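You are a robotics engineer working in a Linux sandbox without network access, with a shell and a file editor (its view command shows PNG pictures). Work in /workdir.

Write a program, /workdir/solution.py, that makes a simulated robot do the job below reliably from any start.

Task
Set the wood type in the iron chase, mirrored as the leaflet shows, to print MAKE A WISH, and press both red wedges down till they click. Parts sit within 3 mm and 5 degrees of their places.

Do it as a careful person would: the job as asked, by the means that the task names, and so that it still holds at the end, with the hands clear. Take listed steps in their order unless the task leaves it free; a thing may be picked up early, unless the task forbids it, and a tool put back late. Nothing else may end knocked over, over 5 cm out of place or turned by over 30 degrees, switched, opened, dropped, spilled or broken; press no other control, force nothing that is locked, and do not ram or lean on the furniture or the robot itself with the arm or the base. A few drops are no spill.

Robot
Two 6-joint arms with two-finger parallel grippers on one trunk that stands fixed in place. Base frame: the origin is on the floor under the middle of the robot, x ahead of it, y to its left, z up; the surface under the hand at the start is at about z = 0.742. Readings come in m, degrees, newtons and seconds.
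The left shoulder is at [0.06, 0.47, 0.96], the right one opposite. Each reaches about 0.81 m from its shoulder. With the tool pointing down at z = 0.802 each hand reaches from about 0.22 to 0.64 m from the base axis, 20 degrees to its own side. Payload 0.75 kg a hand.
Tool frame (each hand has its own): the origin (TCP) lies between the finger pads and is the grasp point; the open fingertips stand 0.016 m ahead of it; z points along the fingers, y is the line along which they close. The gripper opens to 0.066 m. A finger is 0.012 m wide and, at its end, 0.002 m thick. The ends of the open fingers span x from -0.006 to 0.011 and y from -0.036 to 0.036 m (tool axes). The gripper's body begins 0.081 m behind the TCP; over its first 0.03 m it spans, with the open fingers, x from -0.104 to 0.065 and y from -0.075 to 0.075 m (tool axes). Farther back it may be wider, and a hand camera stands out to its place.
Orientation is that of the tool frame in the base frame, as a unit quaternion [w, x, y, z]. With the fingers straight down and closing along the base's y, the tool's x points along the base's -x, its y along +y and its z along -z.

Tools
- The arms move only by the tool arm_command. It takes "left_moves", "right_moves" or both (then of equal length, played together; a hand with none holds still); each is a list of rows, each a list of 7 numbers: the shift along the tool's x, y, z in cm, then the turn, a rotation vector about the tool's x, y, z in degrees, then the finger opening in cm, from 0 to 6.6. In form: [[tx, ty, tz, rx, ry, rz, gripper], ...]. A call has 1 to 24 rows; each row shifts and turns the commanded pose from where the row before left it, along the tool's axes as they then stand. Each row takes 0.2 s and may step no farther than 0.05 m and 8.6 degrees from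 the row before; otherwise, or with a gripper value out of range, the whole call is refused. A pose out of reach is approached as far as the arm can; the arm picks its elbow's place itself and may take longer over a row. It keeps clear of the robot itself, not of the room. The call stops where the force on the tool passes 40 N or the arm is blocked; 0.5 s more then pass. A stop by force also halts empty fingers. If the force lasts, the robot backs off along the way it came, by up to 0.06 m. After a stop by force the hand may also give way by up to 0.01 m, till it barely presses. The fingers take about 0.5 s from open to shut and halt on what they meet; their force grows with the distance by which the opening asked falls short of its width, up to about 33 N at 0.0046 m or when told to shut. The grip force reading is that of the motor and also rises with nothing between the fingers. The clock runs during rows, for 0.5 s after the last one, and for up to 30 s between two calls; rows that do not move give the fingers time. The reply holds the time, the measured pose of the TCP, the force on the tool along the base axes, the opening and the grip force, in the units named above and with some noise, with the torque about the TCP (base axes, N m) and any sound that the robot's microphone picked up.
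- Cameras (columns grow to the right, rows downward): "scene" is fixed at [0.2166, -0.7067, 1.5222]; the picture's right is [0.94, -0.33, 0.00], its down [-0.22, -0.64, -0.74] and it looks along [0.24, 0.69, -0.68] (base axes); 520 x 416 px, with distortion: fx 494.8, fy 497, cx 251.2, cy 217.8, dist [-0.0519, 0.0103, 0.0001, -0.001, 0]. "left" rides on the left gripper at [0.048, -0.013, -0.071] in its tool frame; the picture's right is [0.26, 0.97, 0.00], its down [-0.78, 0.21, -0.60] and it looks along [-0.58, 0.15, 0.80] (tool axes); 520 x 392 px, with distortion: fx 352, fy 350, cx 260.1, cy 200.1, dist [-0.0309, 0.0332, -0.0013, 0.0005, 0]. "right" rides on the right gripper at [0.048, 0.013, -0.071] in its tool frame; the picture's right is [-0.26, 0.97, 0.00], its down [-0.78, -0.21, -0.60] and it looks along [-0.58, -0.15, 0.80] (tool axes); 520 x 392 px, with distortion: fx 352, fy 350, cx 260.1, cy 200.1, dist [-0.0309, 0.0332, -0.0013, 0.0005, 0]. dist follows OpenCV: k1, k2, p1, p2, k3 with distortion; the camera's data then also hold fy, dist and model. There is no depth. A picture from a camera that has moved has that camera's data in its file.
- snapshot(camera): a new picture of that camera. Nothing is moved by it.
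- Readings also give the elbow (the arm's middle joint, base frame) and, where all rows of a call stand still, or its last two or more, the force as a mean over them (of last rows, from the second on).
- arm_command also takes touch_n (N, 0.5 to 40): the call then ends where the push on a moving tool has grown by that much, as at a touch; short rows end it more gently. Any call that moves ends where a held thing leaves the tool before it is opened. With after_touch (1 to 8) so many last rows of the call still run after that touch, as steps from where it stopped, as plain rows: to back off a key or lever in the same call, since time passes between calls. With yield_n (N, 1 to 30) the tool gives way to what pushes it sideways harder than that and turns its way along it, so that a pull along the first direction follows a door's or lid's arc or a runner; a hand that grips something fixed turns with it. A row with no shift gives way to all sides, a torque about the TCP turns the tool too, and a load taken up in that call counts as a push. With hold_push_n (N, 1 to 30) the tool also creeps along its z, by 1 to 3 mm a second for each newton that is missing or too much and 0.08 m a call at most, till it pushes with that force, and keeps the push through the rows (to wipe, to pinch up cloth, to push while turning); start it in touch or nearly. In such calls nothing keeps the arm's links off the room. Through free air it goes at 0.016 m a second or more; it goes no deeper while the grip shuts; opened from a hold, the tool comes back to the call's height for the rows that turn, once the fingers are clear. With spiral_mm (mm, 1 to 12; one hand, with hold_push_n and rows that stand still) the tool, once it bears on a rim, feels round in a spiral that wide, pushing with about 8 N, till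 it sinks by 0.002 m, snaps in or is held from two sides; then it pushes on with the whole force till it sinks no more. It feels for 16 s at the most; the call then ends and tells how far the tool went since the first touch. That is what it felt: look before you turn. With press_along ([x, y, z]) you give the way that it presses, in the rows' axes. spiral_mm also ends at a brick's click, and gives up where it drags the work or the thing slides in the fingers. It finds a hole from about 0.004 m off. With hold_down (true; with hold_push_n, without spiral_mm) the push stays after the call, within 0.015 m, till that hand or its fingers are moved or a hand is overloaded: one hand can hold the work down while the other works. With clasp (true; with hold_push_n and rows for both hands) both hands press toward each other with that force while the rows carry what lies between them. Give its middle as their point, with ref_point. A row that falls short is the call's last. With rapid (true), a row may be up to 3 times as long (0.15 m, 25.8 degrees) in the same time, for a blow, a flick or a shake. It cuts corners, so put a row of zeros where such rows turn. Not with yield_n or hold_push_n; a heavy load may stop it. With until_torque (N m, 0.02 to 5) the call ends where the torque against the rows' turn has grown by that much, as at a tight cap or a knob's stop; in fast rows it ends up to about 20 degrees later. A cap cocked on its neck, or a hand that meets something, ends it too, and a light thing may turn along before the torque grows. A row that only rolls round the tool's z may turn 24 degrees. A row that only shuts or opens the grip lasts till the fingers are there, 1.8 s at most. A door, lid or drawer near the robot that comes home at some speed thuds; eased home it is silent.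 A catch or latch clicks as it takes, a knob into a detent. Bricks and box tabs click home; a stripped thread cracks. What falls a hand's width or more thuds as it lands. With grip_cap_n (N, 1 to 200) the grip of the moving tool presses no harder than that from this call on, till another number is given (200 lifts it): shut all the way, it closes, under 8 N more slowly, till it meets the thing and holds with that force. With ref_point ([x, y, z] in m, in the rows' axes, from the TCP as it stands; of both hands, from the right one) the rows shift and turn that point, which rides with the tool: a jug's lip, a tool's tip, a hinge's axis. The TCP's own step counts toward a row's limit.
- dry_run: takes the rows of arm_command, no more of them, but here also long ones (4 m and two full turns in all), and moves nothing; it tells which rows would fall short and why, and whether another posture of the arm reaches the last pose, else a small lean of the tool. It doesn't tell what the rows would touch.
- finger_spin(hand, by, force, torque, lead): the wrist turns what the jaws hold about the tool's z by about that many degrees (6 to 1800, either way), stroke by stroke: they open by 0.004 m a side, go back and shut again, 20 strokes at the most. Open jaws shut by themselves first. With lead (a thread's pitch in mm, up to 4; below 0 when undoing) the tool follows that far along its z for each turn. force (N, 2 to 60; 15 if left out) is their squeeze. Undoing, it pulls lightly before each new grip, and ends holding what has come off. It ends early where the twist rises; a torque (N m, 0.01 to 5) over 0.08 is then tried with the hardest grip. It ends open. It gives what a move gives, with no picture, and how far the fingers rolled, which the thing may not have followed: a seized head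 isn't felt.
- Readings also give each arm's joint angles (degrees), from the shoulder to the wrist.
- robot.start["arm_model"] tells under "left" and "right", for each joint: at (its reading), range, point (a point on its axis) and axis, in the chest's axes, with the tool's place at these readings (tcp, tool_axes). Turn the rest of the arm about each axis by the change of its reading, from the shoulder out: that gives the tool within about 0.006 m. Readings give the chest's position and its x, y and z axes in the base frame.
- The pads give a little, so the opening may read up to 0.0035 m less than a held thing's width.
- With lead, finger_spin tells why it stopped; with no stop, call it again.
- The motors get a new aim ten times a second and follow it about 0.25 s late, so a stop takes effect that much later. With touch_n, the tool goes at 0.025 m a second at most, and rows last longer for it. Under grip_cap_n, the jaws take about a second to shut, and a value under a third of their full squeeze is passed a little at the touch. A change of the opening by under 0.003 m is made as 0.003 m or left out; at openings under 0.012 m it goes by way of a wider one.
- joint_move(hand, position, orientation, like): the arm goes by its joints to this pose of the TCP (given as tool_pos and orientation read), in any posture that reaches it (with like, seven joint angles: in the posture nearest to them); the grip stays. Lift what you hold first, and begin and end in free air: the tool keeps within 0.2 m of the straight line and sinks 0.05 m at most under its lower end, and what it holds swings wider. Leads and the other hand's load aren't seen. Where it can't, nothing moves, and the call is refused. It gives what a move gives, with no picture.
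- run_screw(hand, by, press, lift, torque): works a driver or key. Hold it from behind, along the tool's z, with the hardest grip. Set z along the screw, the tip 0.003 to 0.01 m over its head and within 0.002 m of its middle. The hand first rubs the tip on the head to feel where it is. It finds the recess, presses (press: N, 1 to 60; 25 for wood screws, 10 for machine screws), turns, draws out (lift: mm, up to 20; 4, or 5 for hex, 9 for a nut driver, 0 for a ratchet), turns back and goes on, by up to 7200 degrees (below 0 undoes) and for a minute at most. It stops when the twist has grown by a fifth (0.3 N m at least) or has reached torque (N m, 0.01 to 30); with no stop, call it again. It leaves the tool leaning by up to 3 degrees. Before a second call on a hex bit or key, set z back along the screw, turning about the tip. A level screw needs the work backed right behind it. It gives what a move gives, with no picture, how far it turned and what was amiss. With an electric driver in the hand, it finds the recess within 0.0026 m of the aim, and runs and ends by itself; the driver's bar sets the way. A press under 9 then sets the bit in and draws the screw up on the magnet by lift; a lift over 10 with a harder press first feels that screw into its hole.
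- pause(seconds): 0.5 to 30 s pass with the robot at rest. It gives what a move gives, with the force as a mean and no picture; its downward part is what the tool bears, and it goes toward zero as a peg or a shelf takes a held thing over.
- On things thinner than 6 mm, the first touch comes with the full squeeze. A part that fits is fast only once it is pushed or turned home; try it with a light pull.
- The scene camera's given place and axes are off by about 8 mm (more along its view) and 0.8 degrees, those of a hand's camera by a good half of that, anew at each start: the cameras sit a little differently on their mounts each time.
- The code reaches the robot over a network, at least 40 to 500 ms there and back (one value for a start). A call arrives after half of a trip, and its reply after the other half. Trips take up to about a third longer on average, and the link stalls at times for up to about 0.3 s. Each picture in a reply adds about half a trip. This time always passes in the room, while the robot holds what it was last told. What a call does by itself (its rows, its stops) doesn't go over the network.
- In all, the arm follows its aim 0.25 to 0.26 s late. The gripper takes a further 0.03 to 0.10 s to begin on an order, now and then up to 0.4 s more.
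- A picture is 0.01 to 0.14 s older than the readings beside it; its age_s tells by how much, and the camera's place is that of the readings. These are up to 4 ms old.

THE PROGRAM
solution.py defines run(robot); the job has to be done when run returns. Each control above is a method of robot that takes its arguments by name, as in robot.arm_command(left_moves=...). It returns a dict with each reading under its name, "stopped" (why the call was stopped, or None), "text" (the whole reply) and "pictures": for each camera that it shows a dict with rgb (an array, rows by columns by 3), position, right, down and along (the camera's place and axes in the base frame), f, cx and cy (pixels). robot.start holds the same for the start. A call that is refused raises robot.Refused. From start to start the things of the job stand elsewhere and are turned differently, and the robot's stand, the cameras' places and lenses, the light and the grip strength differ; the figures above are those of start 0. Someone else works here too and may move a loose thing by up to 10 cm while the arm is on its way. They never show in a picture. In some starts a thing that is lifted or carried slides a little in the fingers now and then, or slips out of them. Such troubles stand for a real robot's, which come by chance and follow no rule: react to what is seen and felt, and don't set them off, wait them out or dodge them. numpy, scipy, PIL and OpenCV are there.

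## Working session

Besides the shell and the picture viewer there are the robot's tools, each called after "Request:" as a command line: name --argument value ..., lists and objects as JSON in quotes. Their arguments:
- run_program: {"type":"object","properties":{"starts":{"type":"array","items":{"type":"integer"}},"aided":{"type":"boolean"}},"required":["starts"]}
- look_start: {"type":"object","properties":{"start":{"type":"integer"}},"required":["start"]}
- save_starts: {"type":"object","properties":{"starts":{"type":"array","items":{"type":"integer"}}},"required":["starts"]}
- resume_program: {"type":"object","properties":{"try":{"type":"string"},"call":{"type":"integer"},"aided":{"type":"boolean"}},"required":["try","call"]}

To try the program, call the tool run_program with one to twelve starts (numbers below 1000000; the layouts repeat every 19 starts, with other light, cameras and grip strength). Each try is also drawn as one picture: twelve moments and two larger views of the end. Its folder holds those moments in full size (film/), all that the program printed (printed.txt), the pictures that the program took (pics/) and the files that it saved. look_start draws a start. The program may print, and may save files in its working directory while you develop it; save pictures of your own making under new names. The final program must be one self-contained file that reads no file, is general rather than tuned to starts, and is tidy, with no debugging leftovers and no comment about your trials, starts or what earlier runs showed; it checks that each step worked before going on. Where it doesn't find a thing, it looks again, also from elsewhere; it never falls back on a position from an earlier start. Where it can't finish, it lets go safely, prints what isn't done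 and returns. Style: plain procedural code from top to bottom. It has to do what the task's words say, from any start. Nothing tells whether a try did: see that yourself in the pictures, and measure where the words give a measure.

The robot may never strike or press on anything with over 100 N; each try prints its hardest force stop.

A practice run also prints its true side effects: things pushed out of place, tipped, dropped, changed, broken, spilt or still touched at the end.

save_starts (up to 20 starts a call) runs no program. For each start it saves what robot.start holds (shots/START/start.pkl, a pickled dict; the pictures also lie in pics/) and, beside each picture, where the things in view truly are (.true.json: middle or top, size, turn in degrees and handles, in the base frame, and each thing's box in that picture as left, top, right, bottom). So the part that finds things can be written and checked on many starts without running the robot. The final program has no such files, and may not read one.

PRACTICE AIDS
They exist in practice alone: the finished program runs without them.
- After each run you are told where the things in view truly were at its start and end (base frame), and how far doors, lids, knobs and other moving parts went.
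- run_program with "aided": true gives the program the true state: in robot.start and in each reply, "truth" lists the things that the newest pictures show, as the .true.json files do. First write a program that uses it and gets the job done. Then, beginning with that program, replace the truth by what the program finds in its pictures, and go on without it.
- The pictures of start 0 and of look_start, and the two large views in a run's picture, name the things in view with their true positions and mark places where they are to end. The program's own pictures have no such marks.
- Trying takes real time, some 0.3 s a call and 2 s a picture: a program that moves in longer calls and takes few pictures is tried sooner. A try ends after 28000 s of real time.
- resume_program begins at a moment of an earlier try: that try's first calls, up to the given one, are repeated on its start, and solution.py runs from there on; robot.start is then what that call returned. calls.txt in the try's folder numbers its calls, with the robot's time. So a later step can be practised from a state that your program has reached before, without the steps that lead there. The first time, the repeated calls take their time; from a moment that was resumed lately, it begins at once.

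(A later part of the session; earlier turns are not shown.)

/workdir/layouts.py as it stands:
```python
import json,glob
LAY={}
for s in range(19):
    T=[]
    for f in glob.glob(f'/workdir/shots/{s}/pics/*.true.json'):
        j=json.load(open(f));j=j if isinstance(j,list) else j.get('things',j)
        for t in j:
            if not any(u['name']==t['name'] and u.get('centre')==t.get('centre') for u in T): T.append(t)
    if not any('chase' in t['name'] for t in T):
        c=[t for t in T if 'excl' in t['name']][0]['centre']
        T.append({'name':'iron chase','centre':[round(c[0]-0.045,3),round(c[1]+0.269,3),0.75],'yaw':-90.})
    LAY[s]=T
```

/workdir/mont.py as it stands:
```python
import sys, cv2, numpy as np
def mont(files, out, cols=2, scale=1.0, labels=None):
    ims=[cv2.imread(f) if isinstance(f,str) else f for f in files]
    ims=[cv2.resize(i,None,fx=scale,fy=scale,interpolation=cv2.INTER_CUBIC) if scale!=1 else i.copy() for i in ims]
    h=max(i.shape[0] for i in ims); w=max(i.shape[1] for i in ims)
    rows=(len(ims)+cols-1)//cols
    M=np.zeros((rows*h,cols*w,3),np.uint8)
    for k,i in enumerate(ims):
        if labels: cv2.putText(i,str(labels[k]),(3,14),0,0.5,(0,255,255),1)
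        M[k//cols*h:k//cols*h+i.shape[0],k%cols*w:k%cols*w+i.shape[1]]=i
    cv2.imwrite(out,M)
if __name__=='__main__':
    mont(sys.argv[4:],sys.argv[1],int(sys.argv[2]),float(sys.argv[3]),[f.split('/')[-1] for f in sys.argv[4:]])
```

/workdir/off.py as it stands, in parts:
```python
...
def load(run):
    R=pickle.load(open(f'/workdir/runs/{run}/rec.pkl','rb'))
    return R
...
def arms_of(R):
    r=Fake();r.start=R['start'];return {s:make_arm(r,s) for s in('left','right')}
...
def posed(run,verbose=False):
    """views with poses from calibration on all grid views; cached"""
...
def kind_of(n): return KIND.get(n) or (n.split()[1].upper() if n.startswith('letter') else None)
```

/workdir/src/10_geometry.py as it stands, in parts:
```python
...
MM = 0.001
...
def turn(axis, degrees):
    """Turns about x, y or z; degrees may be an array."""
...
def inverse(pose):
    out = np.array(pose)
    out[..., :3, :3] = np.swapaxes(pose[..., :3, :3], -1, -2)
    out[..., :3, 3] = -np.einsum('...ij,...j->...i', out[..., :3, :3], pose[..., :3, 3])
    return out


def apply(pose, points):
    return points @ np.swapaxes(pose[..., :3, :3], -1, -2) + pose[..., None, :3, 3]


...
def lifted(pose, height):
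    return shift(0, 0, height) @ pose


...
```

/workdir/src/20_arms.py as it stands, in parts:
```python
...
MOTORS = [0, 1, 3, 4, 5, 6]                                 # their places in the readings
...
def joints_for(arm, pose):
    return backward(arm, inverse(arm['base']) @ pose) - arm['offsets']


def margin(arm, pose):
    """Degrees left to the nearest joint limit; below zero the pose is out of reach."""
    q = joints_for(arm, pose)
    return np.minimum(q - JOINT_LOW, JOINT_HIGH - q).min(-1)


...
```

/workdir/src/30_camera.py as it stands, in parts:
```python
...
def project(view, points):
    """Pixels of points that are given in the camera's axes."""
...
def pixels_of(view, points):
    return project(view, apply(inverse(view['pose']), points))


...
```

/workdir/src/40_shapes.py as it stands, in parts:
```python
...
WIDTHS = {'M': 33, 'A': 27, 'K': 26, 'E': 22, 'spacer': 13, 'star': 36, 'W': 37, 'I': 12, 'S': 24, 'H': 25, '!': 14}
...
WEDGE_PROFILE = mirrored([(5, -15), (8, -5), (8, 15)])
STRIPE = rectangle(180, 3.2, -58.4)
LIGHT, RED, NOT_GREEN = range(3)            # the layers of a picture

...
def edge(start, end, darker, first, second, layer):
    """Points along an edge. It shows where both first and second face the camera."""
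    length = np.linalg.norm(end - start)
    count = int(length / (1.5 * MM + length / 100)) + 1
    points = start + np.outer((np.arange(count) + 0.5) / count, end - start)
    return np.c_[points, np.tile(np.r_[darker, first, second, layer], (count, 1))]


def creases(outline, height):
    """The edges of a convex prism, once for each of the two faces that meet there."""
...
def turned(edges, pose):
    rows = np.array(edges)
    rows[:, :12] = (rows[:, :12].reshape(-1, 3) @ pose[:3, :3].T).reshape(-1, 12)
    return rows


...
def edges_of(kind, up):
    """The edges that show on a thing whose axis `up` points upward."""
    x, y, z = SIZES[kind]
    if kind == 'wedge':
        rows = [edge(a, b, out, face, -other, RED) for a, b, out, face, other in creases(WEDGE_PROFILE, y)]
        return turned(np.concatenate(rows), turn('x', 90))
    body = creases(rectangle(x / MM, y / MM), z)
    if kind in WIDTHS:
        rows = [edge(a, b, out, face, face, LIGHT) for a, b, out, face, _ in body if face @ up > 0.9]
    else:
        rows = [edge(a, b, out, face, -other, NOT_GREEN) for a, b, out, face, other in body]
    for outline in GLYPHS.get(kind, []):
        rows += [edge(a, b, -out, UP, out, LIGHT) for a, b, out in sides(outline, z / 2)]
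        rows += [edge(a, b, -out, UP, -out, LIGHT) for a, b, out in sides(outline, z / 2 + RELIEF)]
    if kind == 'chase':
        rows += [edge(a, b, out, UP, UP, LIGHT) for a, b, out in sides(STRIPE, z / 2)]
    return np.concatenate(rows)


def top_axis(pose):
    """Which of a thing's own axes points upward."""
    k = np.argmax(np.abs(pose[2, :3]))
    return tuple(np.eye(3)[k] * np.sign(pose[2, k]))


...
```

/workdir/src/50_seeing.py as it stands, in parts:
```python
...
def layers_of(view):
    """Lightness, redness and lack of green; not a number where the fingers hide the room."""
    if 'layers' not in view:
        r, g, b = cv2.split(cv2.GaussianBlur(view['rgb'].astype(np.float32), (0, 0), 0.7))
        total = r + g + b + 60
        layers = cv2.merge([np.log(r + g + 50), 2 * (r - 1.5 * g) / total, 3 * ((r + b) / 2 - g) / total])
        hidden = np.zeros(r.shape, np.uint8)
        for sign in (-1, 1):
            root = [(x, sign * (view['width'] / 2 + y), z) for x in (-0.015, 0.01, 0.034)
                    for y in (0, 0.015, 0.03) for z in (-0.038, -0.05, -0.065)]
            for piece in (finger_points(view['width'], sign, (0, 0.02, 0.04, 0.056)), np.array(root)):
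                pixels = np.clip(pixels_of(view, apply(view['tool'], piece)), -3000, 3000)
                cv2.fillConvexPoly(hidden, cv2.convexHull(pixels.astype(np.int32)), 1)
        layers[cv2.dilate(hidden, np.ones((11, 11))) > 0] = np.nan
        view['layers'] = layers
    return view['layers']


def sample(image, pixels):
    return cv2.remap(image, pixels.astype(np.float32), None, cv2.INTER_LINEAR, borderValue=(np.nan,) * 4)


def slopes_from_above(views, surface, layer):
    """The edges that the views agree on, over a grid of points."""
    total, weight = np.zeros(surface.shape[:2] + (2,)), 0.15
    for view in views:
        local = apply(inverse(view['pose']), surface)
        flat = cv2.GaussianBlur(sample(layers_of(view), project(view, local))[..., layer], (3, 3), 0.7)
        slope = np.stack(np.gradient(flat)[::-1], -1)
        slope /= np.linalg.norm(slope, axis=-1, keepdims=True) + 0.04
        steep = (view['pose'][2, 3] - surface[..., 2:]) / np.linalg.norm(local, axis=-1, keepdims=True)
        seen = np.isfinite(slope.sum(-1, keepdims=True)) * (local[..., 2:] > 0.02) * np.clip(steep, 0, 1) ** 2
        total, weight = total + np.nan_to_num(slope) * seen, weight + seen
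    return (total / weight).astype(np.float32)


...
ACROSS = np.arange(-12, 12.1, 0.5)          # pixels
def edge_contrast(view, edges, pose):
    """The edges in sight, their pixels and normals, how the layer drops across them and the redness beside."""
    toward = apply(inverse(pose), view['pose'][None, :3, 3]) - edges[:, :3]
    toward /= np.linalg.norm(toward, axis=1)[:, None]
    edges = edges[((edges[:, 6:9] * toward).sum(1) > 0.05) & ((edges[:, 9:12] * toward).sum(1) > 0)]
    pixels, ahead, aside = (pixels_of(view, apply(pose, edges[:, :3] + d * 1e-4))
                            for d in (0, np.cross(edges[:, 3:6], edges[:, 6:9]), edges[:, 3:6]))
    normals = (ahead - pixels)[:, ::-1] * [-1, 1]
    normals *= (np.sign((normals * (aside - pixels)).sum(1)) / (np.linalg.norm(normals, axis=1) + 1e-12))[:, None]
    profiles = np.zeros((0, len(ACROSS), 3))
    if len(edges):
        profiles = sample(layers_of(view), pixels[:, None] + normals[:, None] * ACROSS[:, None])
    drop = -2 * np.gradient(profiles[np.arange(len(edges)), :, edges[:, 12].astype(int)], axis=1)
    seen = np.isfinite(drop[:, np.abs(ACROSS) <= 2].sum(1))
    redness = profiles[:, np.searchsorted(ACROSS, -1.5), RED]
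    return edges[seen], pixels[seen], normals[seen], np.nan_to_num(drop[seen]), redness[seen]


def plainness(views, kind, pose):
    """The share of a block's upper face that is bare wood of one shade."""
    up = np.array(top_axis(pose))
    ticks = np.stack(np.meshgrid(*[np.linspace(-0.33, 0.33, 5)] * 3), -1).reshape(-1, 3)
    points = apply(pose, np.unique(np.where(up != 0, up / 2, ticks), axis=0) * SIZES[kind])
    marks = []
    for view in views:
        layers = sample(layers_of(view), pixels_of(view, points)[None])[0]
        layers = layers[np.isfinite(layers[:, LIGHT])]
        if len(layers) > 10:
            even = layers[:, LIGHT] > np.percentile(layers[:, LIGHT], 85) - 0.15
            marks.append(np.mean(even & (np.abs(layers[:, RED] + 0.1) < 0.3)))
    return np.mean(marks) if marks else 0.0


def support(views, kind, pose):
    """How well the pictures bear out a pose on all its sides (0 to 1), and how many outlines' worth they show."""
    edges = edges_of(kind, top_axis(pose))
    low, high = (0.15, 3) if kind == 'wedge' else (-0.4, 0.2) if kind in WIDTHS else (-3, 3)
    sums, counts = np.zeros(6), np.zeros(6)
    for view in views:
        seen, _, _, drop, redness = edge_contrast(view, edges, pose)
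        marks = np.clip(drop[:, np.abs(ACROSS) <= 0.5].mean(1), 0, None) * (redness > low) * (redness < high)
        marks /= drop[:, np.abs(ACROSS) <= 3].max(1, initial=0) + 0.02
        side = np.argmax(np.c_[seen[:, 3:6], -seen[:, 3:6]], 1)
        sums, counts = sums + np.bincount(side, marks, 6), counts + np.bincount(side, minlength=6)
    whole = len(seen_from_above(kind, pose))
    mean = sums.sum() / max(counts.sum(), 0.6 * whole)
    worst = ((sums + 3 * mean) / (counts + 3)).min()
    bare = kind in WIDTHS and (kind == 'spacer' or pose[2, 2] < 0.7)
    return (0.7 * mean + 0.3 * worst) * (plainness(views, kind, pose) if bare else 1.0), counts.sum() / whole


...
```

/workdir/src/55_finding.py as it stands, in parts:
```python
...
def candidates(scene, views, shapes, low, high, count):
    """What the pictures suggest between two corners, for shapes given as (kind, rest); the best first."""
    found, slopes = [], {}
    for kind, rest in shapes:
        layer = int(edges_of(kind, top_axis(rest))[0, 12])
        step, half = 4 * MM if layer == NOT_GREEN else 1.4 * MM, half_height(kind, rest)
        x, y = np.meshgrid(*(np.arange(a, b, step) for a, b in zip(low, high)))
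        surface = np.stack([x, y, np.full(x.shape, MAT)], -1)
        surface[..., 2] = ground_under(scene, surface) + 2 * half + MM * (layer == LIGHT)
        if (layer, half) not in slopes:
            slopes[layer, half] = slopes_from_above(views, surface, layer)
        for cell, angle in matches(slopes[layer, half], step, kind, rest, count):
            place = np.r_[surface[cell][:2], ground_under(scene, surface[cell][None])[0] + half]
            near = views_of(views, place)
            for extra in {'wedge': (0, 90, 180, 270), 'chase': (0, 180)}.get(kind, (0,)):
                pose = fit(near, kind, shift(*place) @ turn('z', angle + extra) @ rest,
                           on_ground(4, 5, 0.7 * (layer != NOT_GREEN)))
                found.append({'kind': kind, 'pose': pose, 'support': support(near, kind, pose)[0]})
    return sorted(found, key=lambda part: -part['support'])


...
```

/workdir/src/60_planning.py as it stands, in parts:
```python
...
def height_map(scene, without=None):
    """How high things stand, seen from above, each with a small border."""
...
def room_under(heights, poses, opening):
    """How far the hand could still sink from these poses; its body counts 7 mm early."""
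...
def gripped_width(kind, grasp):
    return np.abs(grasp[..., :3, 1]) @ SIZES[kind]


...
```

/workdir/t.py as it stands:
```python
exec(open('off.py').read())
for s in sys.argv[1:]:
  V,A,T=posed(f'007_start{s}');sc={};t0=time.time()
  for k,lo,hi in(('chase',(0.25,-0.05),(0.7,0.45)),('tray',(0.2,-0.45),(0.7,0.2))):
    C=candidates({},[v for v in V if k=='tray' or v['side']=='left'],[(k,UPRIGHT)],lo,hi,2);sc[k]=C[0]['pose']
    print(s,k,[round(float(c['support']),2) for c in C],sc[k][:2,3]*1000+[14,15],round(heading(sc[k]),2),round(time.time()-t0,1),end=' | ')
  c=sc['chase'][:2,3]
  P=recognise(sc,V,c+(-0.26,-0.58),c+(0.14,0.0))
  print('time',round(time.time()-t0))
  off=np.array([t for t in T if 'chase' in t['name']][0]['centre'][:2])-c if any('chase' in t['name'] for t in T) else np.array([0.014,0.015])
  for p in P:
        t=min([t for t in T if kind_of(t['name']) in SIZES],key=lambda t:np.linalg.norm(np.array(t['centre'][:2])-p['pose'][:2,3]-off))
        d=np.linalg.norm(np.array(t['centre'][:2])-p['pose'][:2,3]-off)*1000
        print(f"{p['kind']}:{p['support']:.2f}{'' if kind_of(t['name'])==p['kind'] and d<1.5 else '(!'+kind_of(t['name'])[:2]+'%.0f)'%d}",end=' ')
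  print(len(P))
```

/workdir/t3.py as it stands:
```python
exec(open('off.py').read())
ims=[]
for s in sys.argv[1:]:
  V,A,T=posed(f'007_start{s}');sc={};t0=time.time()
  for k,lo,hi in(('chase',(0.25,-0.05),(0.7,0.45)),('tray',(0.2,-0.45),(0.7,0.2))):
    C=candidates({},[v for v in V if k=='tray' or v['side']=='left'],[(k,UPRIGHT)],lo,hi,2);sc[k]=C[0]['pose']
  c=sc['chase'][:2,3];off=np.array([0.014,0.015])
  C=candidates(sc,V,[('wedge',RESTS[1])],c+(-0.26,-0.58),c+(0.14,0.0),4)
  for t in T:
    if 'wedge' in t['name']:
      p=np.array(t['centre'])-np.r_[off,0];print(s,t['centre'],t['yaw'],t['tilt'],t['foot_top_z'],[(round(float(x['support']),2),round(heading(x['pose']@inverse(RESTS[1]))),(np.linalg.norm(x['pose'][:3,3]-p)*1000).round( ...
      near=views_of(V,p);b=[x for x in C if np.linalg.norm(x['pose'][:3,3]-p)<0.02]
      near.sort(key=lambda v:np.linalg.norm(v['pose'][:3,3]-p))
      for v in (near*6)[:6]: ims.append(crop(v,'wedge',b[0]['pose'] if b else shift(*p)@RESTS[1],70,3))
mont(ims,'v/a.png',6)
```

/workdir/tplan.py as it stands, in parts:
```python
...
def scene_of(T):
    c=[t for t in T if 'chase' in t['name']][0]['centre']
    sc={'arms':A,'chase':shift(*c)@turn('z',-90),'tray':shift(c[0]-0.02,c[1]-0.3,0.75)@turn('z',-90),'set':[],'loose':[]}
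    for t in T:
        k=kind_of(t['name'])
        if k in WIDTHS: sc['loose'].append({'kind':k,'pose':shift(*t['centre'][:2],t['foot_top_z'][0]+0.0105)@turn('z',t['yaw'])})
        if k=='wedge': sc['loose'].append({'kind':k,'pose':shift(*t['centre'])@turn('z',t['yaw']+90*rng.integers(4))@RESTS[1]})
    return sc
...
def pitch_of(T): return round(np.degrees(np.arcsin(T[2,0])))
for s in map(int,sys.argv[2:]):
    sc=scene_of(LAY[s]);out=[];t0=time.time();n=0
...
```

View /workdir/v/a.png

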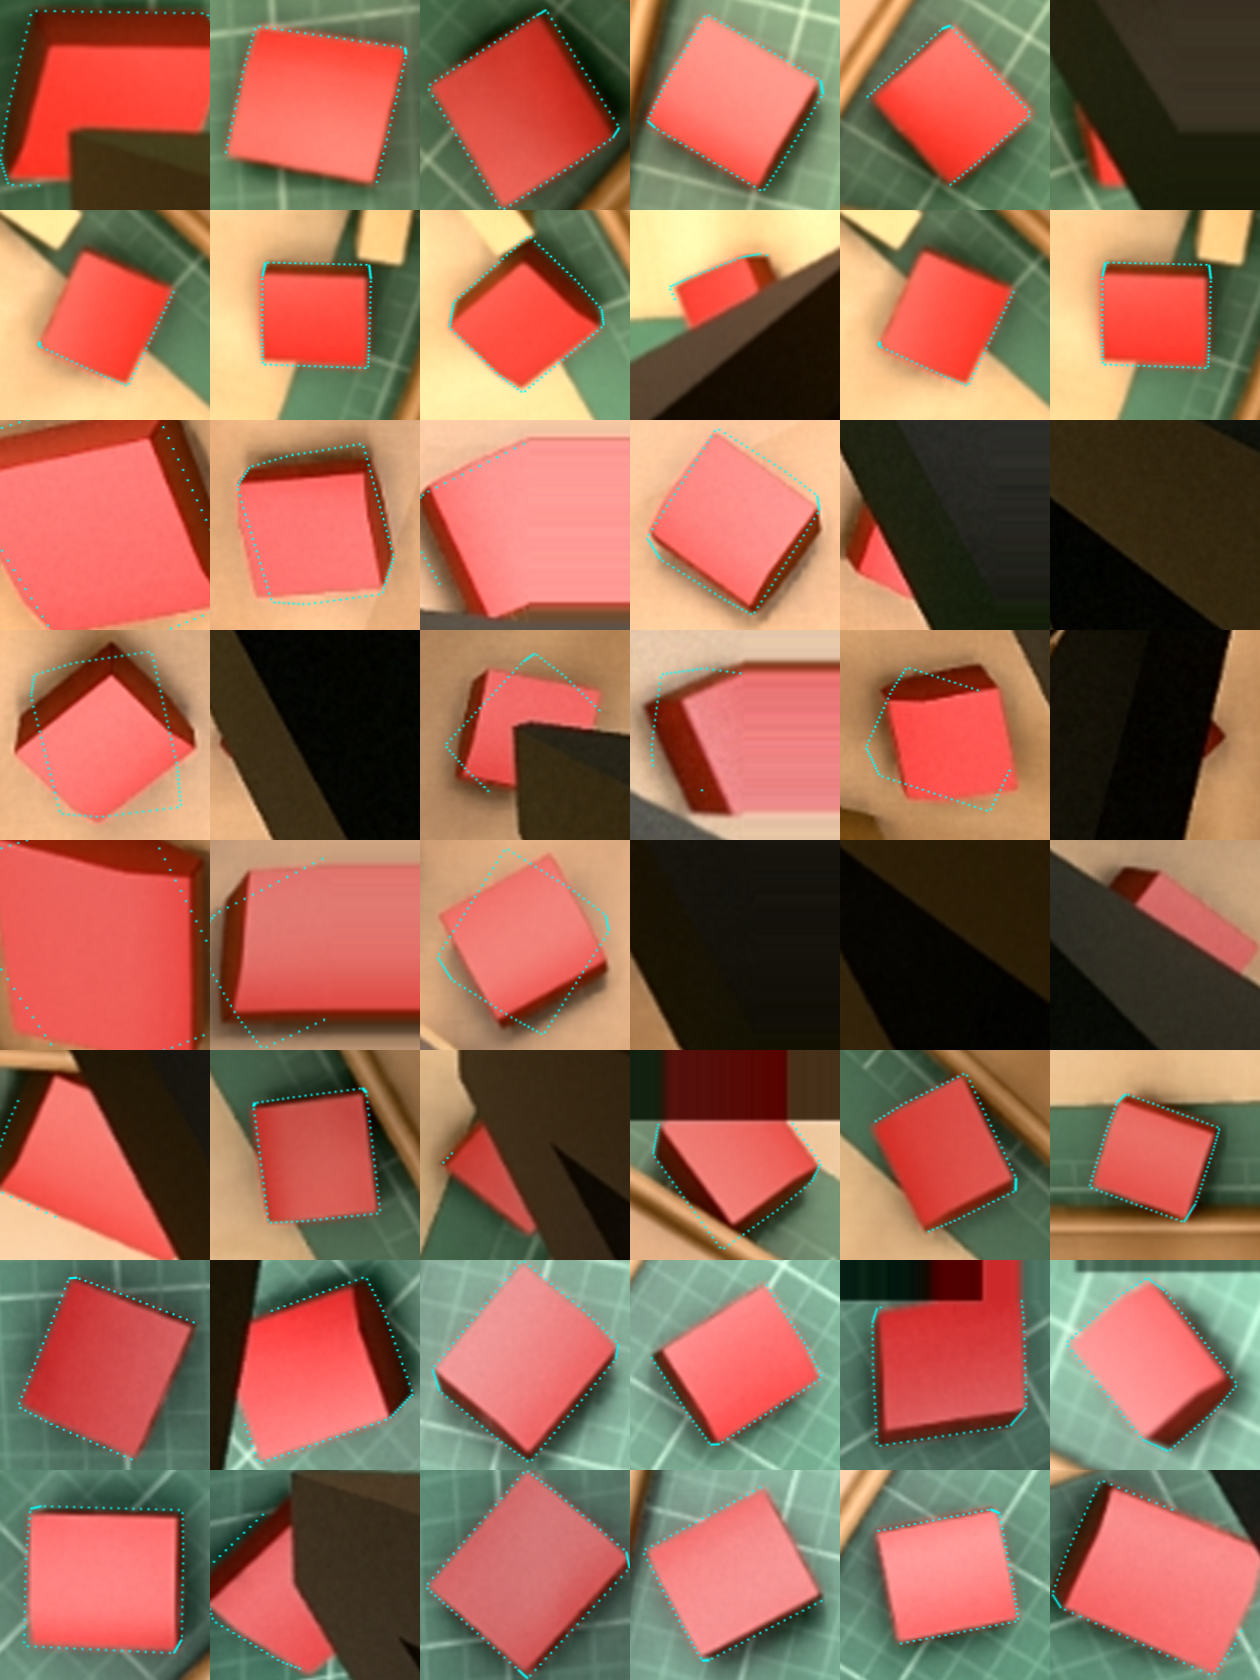

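```bash
cd /workdir && cat > t4.py <<'E'
exec(open('off.py').read())
import collections
def feats(c):
    r,g,b=c.T;t=r+g+b+60
    return np.c_[2*(r-1.5*g)/t, 2*(r-2.3*g+1.3*b)/t, 2*(r-2*g+b)/t, (r-2*g+b)/(np.abs(r-g)+np.abs(g-b)+0.05*t)]
for s in (0,5,9,12,15,16):
  V,A,T=posed(f'007_start{s}');off=np.array([0.014,0.015-0.05*(s==16),0]);D=collections.defaultdict(list)
  for v in V:
    L=layers_of(v);im=cv2.GaussianBlur(v['rgb'].astype(np.float32),(0,0),0.7)
    def add(n,P):
        u=pixels_of(v,P)[None];ok=np.isfinite(sample(L,u)[0,:,0])&(apply(inverse(v['pose']),P)[:,2]>0.05);D[v['side'][0],n]+=list(sample(im,u)[0][ok])
    for t in T:
      k=kind_of(t['name']);c=np.array(t['centre'])-off
      if k=='wedge': c[2]=t['foot_top_z'][1];add('wedge',c+np.array([(x,y,0) for x in(-.008,0,.008) for y in(-.008,0,.008)]))
      if k=='spacer': c[2]=t['foot_top_z'][1];add('wood',c+np.array([(x,y,0) for x in(-.003,0,.003) for y in(-.003,0,.003)]))
      if k=='star': c[2]=t['foot_top_z'][1];add('glyph',c+np.array([(x,y,0) for x in(-.003,0,.003) for y in(-.003,0,.003)]))
      if k=='tray':
        c[2]=0.752;add('tray',c+np.array([(x,y,0) for x in np.linspace(-.09,.09,9) for y in np.linspace(-.15,.15,9)]))
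        c[2]=0.742;add('mat',c+np.array([(x,y,0) for x in np.linspace(-.09,.09,9) for y in (0.18,0.19)]))
  for k in sorted(D):
    if D[k] and k[0]=='r':
      f=feats(np.array(D[k]));print(s,*k,len(f),*[np.percentile(f[:,i],[10,50,90]) for i in range(4)])
E
python3 t4.py
```

```text
0 r glyph 45 [-0.19 -0.1   0.01] [0.01 0.03 0.07] [0.03 0.06 0.11] [0.12 0.17 0.23]
0 r mat 62 [-0.54 -0.48 -0.03] [-0.44 -0.35 -0.06] [-0.38 -0.3   0.01] [-0.79 -0.75  0.02]
0 r tray 365 [-0.19 -0.07 -0.03] [-0.13 -0.05 -0.02] [-0.06  0.01  0.03] [-0.13  0.03  0.06]
0 r wedge 82 [0.21 0.57 0.77] [0.37 0.67 0.82] [0.39 0.69 0.84] [0.66 0.75 0.78]
0 r wood 27 [-0.27 -0.25 -0.15] [-0.23 -0.22 -0.13] [-0.16 -0.15 -0.07] [-0.43 -0.37 -0.13]
5 r glyph 27 [-0.2  -0.18 -0.16] [0.04 0.05 0.06] [0.05 0.06 0.07] [0.22 0.25 0.29]
5 r wedge 75 [0.15 0.32 0.65] [0.37 0.51 0.78] [0.37 0.51 0.79] [0.73 0.79 0.85]
5 r wood 48 [-0.31 -0.29 -0.17] [-0.2  -0.16 -0.09] [-0.14 -0.11 -0.03] [-0.51 -0.4  -0.08]
9 r glyph 45 [-0.21 -0.15  0.02] [0.01 0.03 0.11] [0.03 0.05 0.14] [0.12 0.19 0.33]
9 r mat 57 [-0.58 -0.5  -0.02] [-0.45 -0.34 -0.08] [-0.4  -0.3  -0.01] [-0.8  -0.75 -0.01]
9 r tray 357 [-0.13 -0.08 -0.02] [-0.09 -0.05 -0.02] [-0.03  0.01  0.03] [-0.06  0.02  0.06]
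9 r wedge 75 [0.2  0.39 0.7 ] [0.39 0.55 0.8 ] [0.39 0.56 0.81] [0.71 0.77 0.83]
9 r wood 45 [-0.15 -0.14 -0.12] [-0.12 -0.11 -0.09] [-0.05 -0.05 -0.03] [-0.11 -0.09 -0.08]
12 r glyph 45 [-0.22 -0.16 -0.09] [0.03 0.06 0.09] [0.04 0.07 0.1 ] [0.22 0.3  0.35]
12 r mat 53 [-0.6  -0.53 -0.09] [-0.4  -0.32 -0.08] [-0.37 -0.29 -0.02] [-0.79 -0.74 -0.03]
12 r tray 406 [-0.19 -0.14 -0.1 ] [-0.09 -0.06 -0.03] [-0.04 -0.01  0.01] [-0.11 -0.02  0.03]
12 r wedge 94 [0.12 0.46 0.66] [0.36 0.64 0.8 ] [0.36 0.64 0.8 ] [0.77 0.85 0.86]
12 r wood 36 [-0.25 -0.21 -0.19] [-0.13 -0.12 -0.12] [-0.08 -0.07 -0.06] [-0.25 -0.19 -0.16]
15 r glyph 36 [-0.25 -0.17 -0.06] [0.03 0.07 0.12] [0.03 0.07 0.13] [0.23 0.33 0.42]
15 r mat 64 [-0.57 -0.51 -0.11] [-0.36 -0.3  -0.06] [-0.33 -0.27 -0.  ] [-0.77 -0.73 -0.  ]
15 r tray 372 [-0.19 -0.15 -0.11] [-0.06 -0.03 -0.01] [-0.01  0.01  0.02] [-0.02  0.02  0.07]
15 r wedge 103 [0.11 0.27 0.63] [0.35 0.48 0.78] [0.35 0.48 0.78] [0.76 0.82 0.88]
15 r wood 36 [-0.21 -0.2  -0.19] [-0.08 -0.08 -0.07] [-0.04 -0.03 -0.03] [-0.11 -0.1  -0.09]
16 r glyph 49 [-0.24 -0.2  -0.12] [0.04 0.06 0.1 ] [0.04 0.06 0.11] [0.26 0.32 0.42]
16 r mat 29 [-0.59 -0.15 -0.1 ] [-0.39 -0.06 -0.04] [-0.35 -0.01  0.01] [-0.78 -0.02  0.02]
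16 r tray 388 [-0.17 -0.13 -0.09] [-0.07 -0.04 -0.01] [-0.01  0.01  0.03] [-0.04  0.02  0.07]
16 r wedge 97 [0.2  0.44 0.63] [0.43 0.61 0.78] [0.43 0.62 0.78] [0.79 0.85 0.88]
16 r wood 45 [-0.26 -0.22 -0.19] [-0.16 -0.1  -0.08] [-0.11 -0.06 -0.04] [-0.33 -0.16 -0.11]
```

```bash
cd /workdir && cat > t5.py <<'E'
src=open('tplan.py').read();sys_argv=None
import sys;sys.argv=['',0]
exec(src[:src.index('for s in map')])
sc=scene_of(LAY[4]);p=[x for x in sc['loose'] if x['kind']=='!'][0];sc['loose']=[x for x in sc['loose'] if x['kind'] in('!','wedge')]
H=height_map(sc,p);print(A['left']['links'],p['pose'][:3,3])
for s,a in A.items():
  for g in MOVING_GRASPS:
    P=p['pose']@g;lean=np.degrees(np.arccos(-P[2,2]))
    if lean<53 and abs(P[2,1])<0.15 and joints_for(a,P)[2]>5: print(s,round(lean),pitch_of(P),round(gripped_width('!',g)*1000),joints_for(a,P).round(),margin(a,lifted(P,0.04)).round(),(room_under(H,P,gripped_width('!',g)+0.008)*1000).round(1))
E
python3 t5.py; python3 tplan.py 0 0 1
```

```text
[0.31 0.3  0.2 ] [0.57 0.02 0.76]
left 40 40 34 [ -32.   82.   22.  -39.   58. -108.] -1.0 7.3
left 50 50 34 [-30.  80.  32. -56.  52. -92.] 2.0 -5.7
left 40 40 14 [-51.  80.  26.  40.  54. 108.] 1.0 7.3
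left 50 50 14 [-53.  78.  36.  57.  49.  92.] 3.0 -15.7
left 50 -50 34 [-30.  80.  31. -55.  52.  87.] 1.0 6.7
left 40 -40 34 [-32.  83.  20. -39.  58.  71.] -2.0 7.3
left 50 -50 14 [-53.  78.  35.  56.  49. -87.] 3.0 -1.5
left 40 -40 14 [-51.  81.  25.  39.  55. -70.] 0.0 7.3
right 50 50 14 [  55.   84.   24.  -52.   50. -100.] -2.0 -15.7
right 50 -50 14 [ 54.  84.  23. -52.  51.  78.] -2.0 -1.5
0 28 4 M:r10l5 A:l10l5 K:r10l0 E:r10l0 sp:r0l0 A:r10l0 st:l5 W:r10l0 I:r10l0 S:r30l0 H:l5 !:r10l0 we:r0r40l0 we:r0*r40l0
1 27 3 M:r10l5 A:l10l5 K:r0l5 E:r10l10 sp:r0l5 A:r10l0 st:r0l5 W:r0l5 I:l15 S:r30l10 H:l0 !:r10l0 we:r40l0 we:r0*r40l0
```

```bash
cd /workdir && cat > t5.py <<'E'
exec(open('off.py').read());exec(open('layouts.py').read())
R=load('005_start0');A=arms_of(R)
for s,a in A.items():
    m=R['start']['arm_model'][s];print(m['at'],m['range']);print(a['signs'],a['zeros'],a['links'],a['shoulder'])
    print(np.sort(np.array(m['range'])[MOTORS]*a['signs'][:,None]+a['zeros'][:,None],1).T)
for s in range(19):
    T=LAY[s];c=[t for t in T if 'chase' in t['name']][0]['centre']
    far=[(kind_of(t['name']),round(min(np.hypot(t['centre'][0]-.06,t['centre'][1]-y) for y in(.47,-.47)),3)) for t in T if kind_of(t['name']) in WIDTHS or 'wedge' in t['name']]
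    print(s,c[:2],sorted(far,key=lambda x:-x[1])[:3])
E
python3 t5.py | sed 's/np.float64//g'
```

```text
[43.53, 19.2, 0.0, 80.11, 0.05, 81.62, 43.29] [[-175.0, 175.0], [-104.0, 70.0], [0.0, 0.0], [2.0, 178.0], [-175.0, 175.0], [-105.0, 126.0], [-175.0, 175.0]]
[-1.  1.  1. -1.  1. -1.] [ -0.01  11.22 -11.22   0.03  -0.03  -0.06] [0.31 0.3  0.2 ] [0.06 0.47 0.96]
[[-175.01  -92.78   -9.22 -174.97 -105.03 -175.06]
 [ 174.99   81.22  166.78  175.03  125.97  174.94]]
[59.96, 10.17, 0.0, 73.73, 0.01, 97.05, 59.7] [[-175.0, 175.0], [-104.0, 70.0], [0.0, 0.0], [2.0, 178.0], [-175.0, 175.0], [-105.0, 126.0], [-175.0, 175.0]]
[1. 1. 1. 1. 1. 1.] [  0.01  11.23 -11.24  -0.04  -0.02   0.06] [0.31 0.3  0.2 ] [ 0.06 -0.47  0.96]
[[-174.99  -92.77   -9.24 -175.04 -105.02 -174.94]
 [ 175.01   81.23  166.76  174.96  125.98  175.06]]
0 [0.474, 0.185] [('S', (0.641)), ('A', (0.606)), ('!', (0.6))]
1 [0.474, 0.185] [('S', (0.641)), ('A', (0.606)), ('!', (0.6))]
2 [0.474, 0.285] [('!', (0.646)), ('M', (0.625)), ('E', (0.613))]
3 [0.474, 0.135] [('S', (0.608)), ('A', (0.582)), ('!', (0.569))]
4 [0.524, 0.285] [('!', (0.682)), ('M', (0.66)), ('S', (0.642))]
5 [0.524, 0.185] [('S', (0.678)), ('A', (0.64)), ('!', (0.639))]
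6 [0.424, 0.235] [('S', (0.602)), ('!', (0.598)), ('M', (0.554))]
7 [0.474, 0.185] [('S', (0.641)), ('A', (0.606)), ('!', (0.6))]
8 [0.474, 0.285] [('!', (0.646)), ('M', (0.625)), ('S', (0.604))]
9 [0.474, 0.235] [('S', (0.637)), ('!', (0.633)), ('M', (0.592))]
10 [0.474, 0.185] [('S', (0.641)), ('A', (0.606)), ('!', (0.6))]
11 [0.474, 0.285] [('!', (0.646)), ('M', (0.625)), ('I', (0.61))]
12 [0.474, 0.235] [('S', (0.637)), ('!', (0.633)), ('W', (0.594))]
13 [0.524, 0.285] [('!', (0.682)), ('M', (0.662)), ('S', (0.642))]
14 [0.474, 0.235] [('S', (0.637)), ('!', (0.633)), ('M', (0.592))]
15 [0.474, 0.185] [('S', (0.641)), ('A', (0.606)), ('!', (0.6))]
16 [0.474, 0.285] [('!', (0.646)), ('M', (0.625)), ('S', (0.604))]
17 [0.474, 0.285] [('!', (0.646)), ('M', (0.625)), ('S', (0.604))]
18 [0.474, 0.135] [('S', (0.608)), ('A', (0.582)), ('!', (0.569))]
```

```bash
cd /workdir && cp -r src /tmp/src_v1 && python3 - <<'E'
import re
def sub(f,a,b,n=1):
    s=open(f).read();assert a in s,(f,a);open(f,'w').write(s.replace(a,b) if n==0 else s.replace(a,b,n))
f='src/40_shapes.py'
sub(f,"LIGHT, RED, NOT_GREEN = range(3)            # the layers of a picture","LIGHT, TINT = range(2)                      # the layers of a picture")
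sub(f,"""        rows = [edge(a, b, out, face, -other, RED) for a, b, out, face, other in creases(WEDGE_PROFILE, y)]
        return turned(np.concatenate(rows), turn('x', 90))
""","""        body, up = list(creases(WEDGE_PROFILE, y)), up @ turn('x', 90)[:3, :3]
        rows = [edge(a, b, out, face, -other, TINT) for a, b, out, face, other in body]
        rows += [edge(a, b, out, face, other, LIGHT) for a, b, out, face, other in body if (face - other) @ up > 0.6]
        return turned(np.concatenate(rows), turn('x', 90))
""")
sub(f,"NOT_GREEN","TINT")
f='src/50_seeing.py'
sub(f,'"""Lightness, redness and lack of green; not a number where the fingers hide the room."""','"""Lightness and tint (green below zero, red above); not a number where the fingers hide the room."""')
sub(f,"""        total = r + g + b + 60
        layers = cv2.merge([np.log(r + g + 50), 2 * (r - 1.5 * g) / total, 3 * ((r + b) / 2 - g) / total])
""","""        layers = cv2.merge([np.log(r + g + 50), 2 * (r - 2 * g + b) / (r + g + b + 60)])
""")
sub(f,"def slopes_from_above(views, surface, layer):","def slopes_from_above(views, surface, layer, floor):")
sub(f,"        flat = cv2.GaussianBlur(sample(layers_of(view), project(view, local))[..., layer], (3, 3), 0.7)","        flat = np.maximum(sample(layers_of(view), project(view, local))[..., layer], floor)\n        flat = cv2.GaussianBlur(flat, (3, 3), 0.7)")
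sub(f,"np.zeros((0, len(ACROSS), 3))","np.zeros((0, len(ACROSS), 2))")
sub(f,"    redness = profiles[:, np.searchsorted(ACROSS, -1.5), RED]","    tint = profiles[:, np.searchsorted(ACROSS, -1.5), TINT]")
sub(f,"redness","tint",0)
sub(f,"np.abs(layers[:, RED] + 0.1) < 0.3","np.abs(layers[:, TINT] + 0.02) < 0.2")
sub(f,"(0.15, 3) if kind == 'wedge' else (-0.4, 0.2)","(0.2, 3) if kind == 'wedge' else (-0.24, 0.22)")
f='src/55_finding.py'
sub(f,"4 * MM if layer == NOT_GREEN else 1.4 * MM","4 * MM if large else 1.4 * MM")
sub(f,"        layer = int(edges_of(kind, top_axis(rest))[0, 12])\n","        large, layer = kind in ('chase', 'tray'), LIGHT if kind in WIDTHS else TINT\n")
sub(f,"slopes_from_above(views, surface, layer)","slopes_from_above(views, surface, layer, 0.15 if kind == 'wedge' else -9)")
sub(f,"0.7 * (layer != NOT_GREEN)","0 if large else 0.7")
E
sed -i 's/P=recognise(sc,V,c+(-0.26,-0.58),c+(0.14,0.0))/P=recognise(sc,V,c+(-0.26,-0.58),c+(0.14,0.0),count=4)/' t.py
(python3 t.py 0 5 9 > /tmp/a.txt &  python3 t.py 12 15 16 > /tmp/b.txt; wait); cat /tmp/a.txt /tmp/b.txt;  python3 t3.py 0 5 9 15 | sed 's/np.float64//g'
```

```text
0 chase [0.44, 0.32, 0.31, 0.21] [473.83 185.2 ] -90.01 0.4 | 0 tray [0.6, 0.21] [ 453.74 -115.1 ] 89.91 0.9 | time 9
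star:0.76 I:0.71 spacer:0.71 A:0.70 S:0.69 wedge:0.68 H:0.67 !:0.66 K:0.64 E:0.60 W:0.59 M:0.56 wedge:0.55 13
5 chase [0.5, 0.34, 0.34, 0.24] [523.91 185.05] -89.98 0.3 | 5 tray [0.61, 0.18] [ 504.3  -115.18] 90.01 0.8 | time 10
spacer:0.79 E:0.72 S:0.71 W:0.71 A:0.69 !:0.69 H:0.68 star:0.66 wedge:0.66 A:0.65 wedge:0.64 I:0.63 K:0.63 M:0.56 14
9 chase [0.48, 0.35, 0.3, 0.21] [473.88 234.94] -90.01 0.5 | 9 tray [0.59, 0.17] [454.02 -65.18] 89.99 0.9 | time 10
spacer:0.82 star:0.76 S:0.76 !:0.74 K:0.73 E:0.72 A:0.72 A:0.71 W:0.67 wedge:0.66 I:0.66 H:0.63 wedge:0.63 M:0.62 14
12 chase [0.5, 0.36, 0.29, 0.22] [473.92 235.04] -90.01 0.4 | 12 tray [0.63, 0.13] [454.08 -64.97] 90.01 0.9 | time 10
spacer:0.81 I:0.78 star:0.75 S:0.74 !:0.72 A:0.70 E:0.70 A:0.69 H:0.68 W:0.68 wedge:0.67 M:0.63 K:0.61 wedge:0.56 14
15 chase [0.48, 0.37, 0.3, 0.21] [473.81 185.32] -89.99 0.3 | 15 tray [0.63, 0.22] [ 453.94 -114.98] 89.99 0.8 | time 9
spacer:0.81 star:0.72 I:0.70 S:0.70 wedge:0.70 wedge:0.68 A:0.67 W:0.66 A:0.65 H:0.65 !:0.64 E:0.63 K:0.60 M:0.55 14
16 chase [0.61, 0.46, 0.31, 0.2] [473.91 335.24] -89.97 0.3 | 16 tray [0.52, 0.15] [454.12  34.87] 89.98 0.8 | time 9
E:0.74 spacer:0.74 K:0.73 star:0.72 S:0.71 W:0.71 A:0.71 !:0.69 A:0.69 wedge:0.67 wedge:0.64 M:0.63 H:0.62 I:0.62 14
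0 [0.324, -0.106, 0.75] 74.0 90 [0.742, 0.758] [(0.68, -106, (0.6)), (0.55, 75, (1.6)), (0.3, 164, (1.4)), (0.28, -15, (1.5))]
0 [0.503, -0.315, 0.75] -90.0 92 [0.74, 0.76] [(0.55, 18, (0.4)), (0.48, -163, (0.3)), (0.27, 105, (2.0)), (0.25, -74, (1.5))]
5 [0.451, -0.162, 0.76] 85.0 90 [0.752, 0.768] [(0.66, -94, (0.6)), (0.44, 87, (0.7)), (0.34, 177, (2.6)), (0.3, -3, (1.4))]
5 [0.515, -0.19, 0.76] -58.0 90 [0.752, 0.768] [(0.64, 122, (0.4)), (0.44, -58, (0.6)), (0.33, 29, (1.2)), (0.33, -149, (1.4))]
9 [0.463, -0.168, 0.76] 151.0 90 [0.752, 0.768] [(0.66, -29, (0.7)), (0.52, 151, (0.6)), (0.32, 65, (0.7)), (0.29, -121, (0.4))]
9 [0.401, -0.25, 0.75] -111.0 90 [0.742, 0.758] [(0.63, 69, (0.6)), (0.53, -111, (1.7)), (0.38, -24, (0.7)), (0.31, 157, (1.3))]
15 [0.312, -0.152, 0.75] 155.0 90 [0.742, 0.758] [(0.68, -25, (0.5)), (0.63, 155, (0.9)), (0.26, -117, (1.1)), (0.25, 66, (1.2))]
15 [0.321, -0.074, 0.75] -47.0 90 [0.742, 0.758] [(0.7, 133, (0.6)), (0.61, -47, (1.2)), (0.26, -136, (1.8)), (0.23, 42, (1.6))]
```

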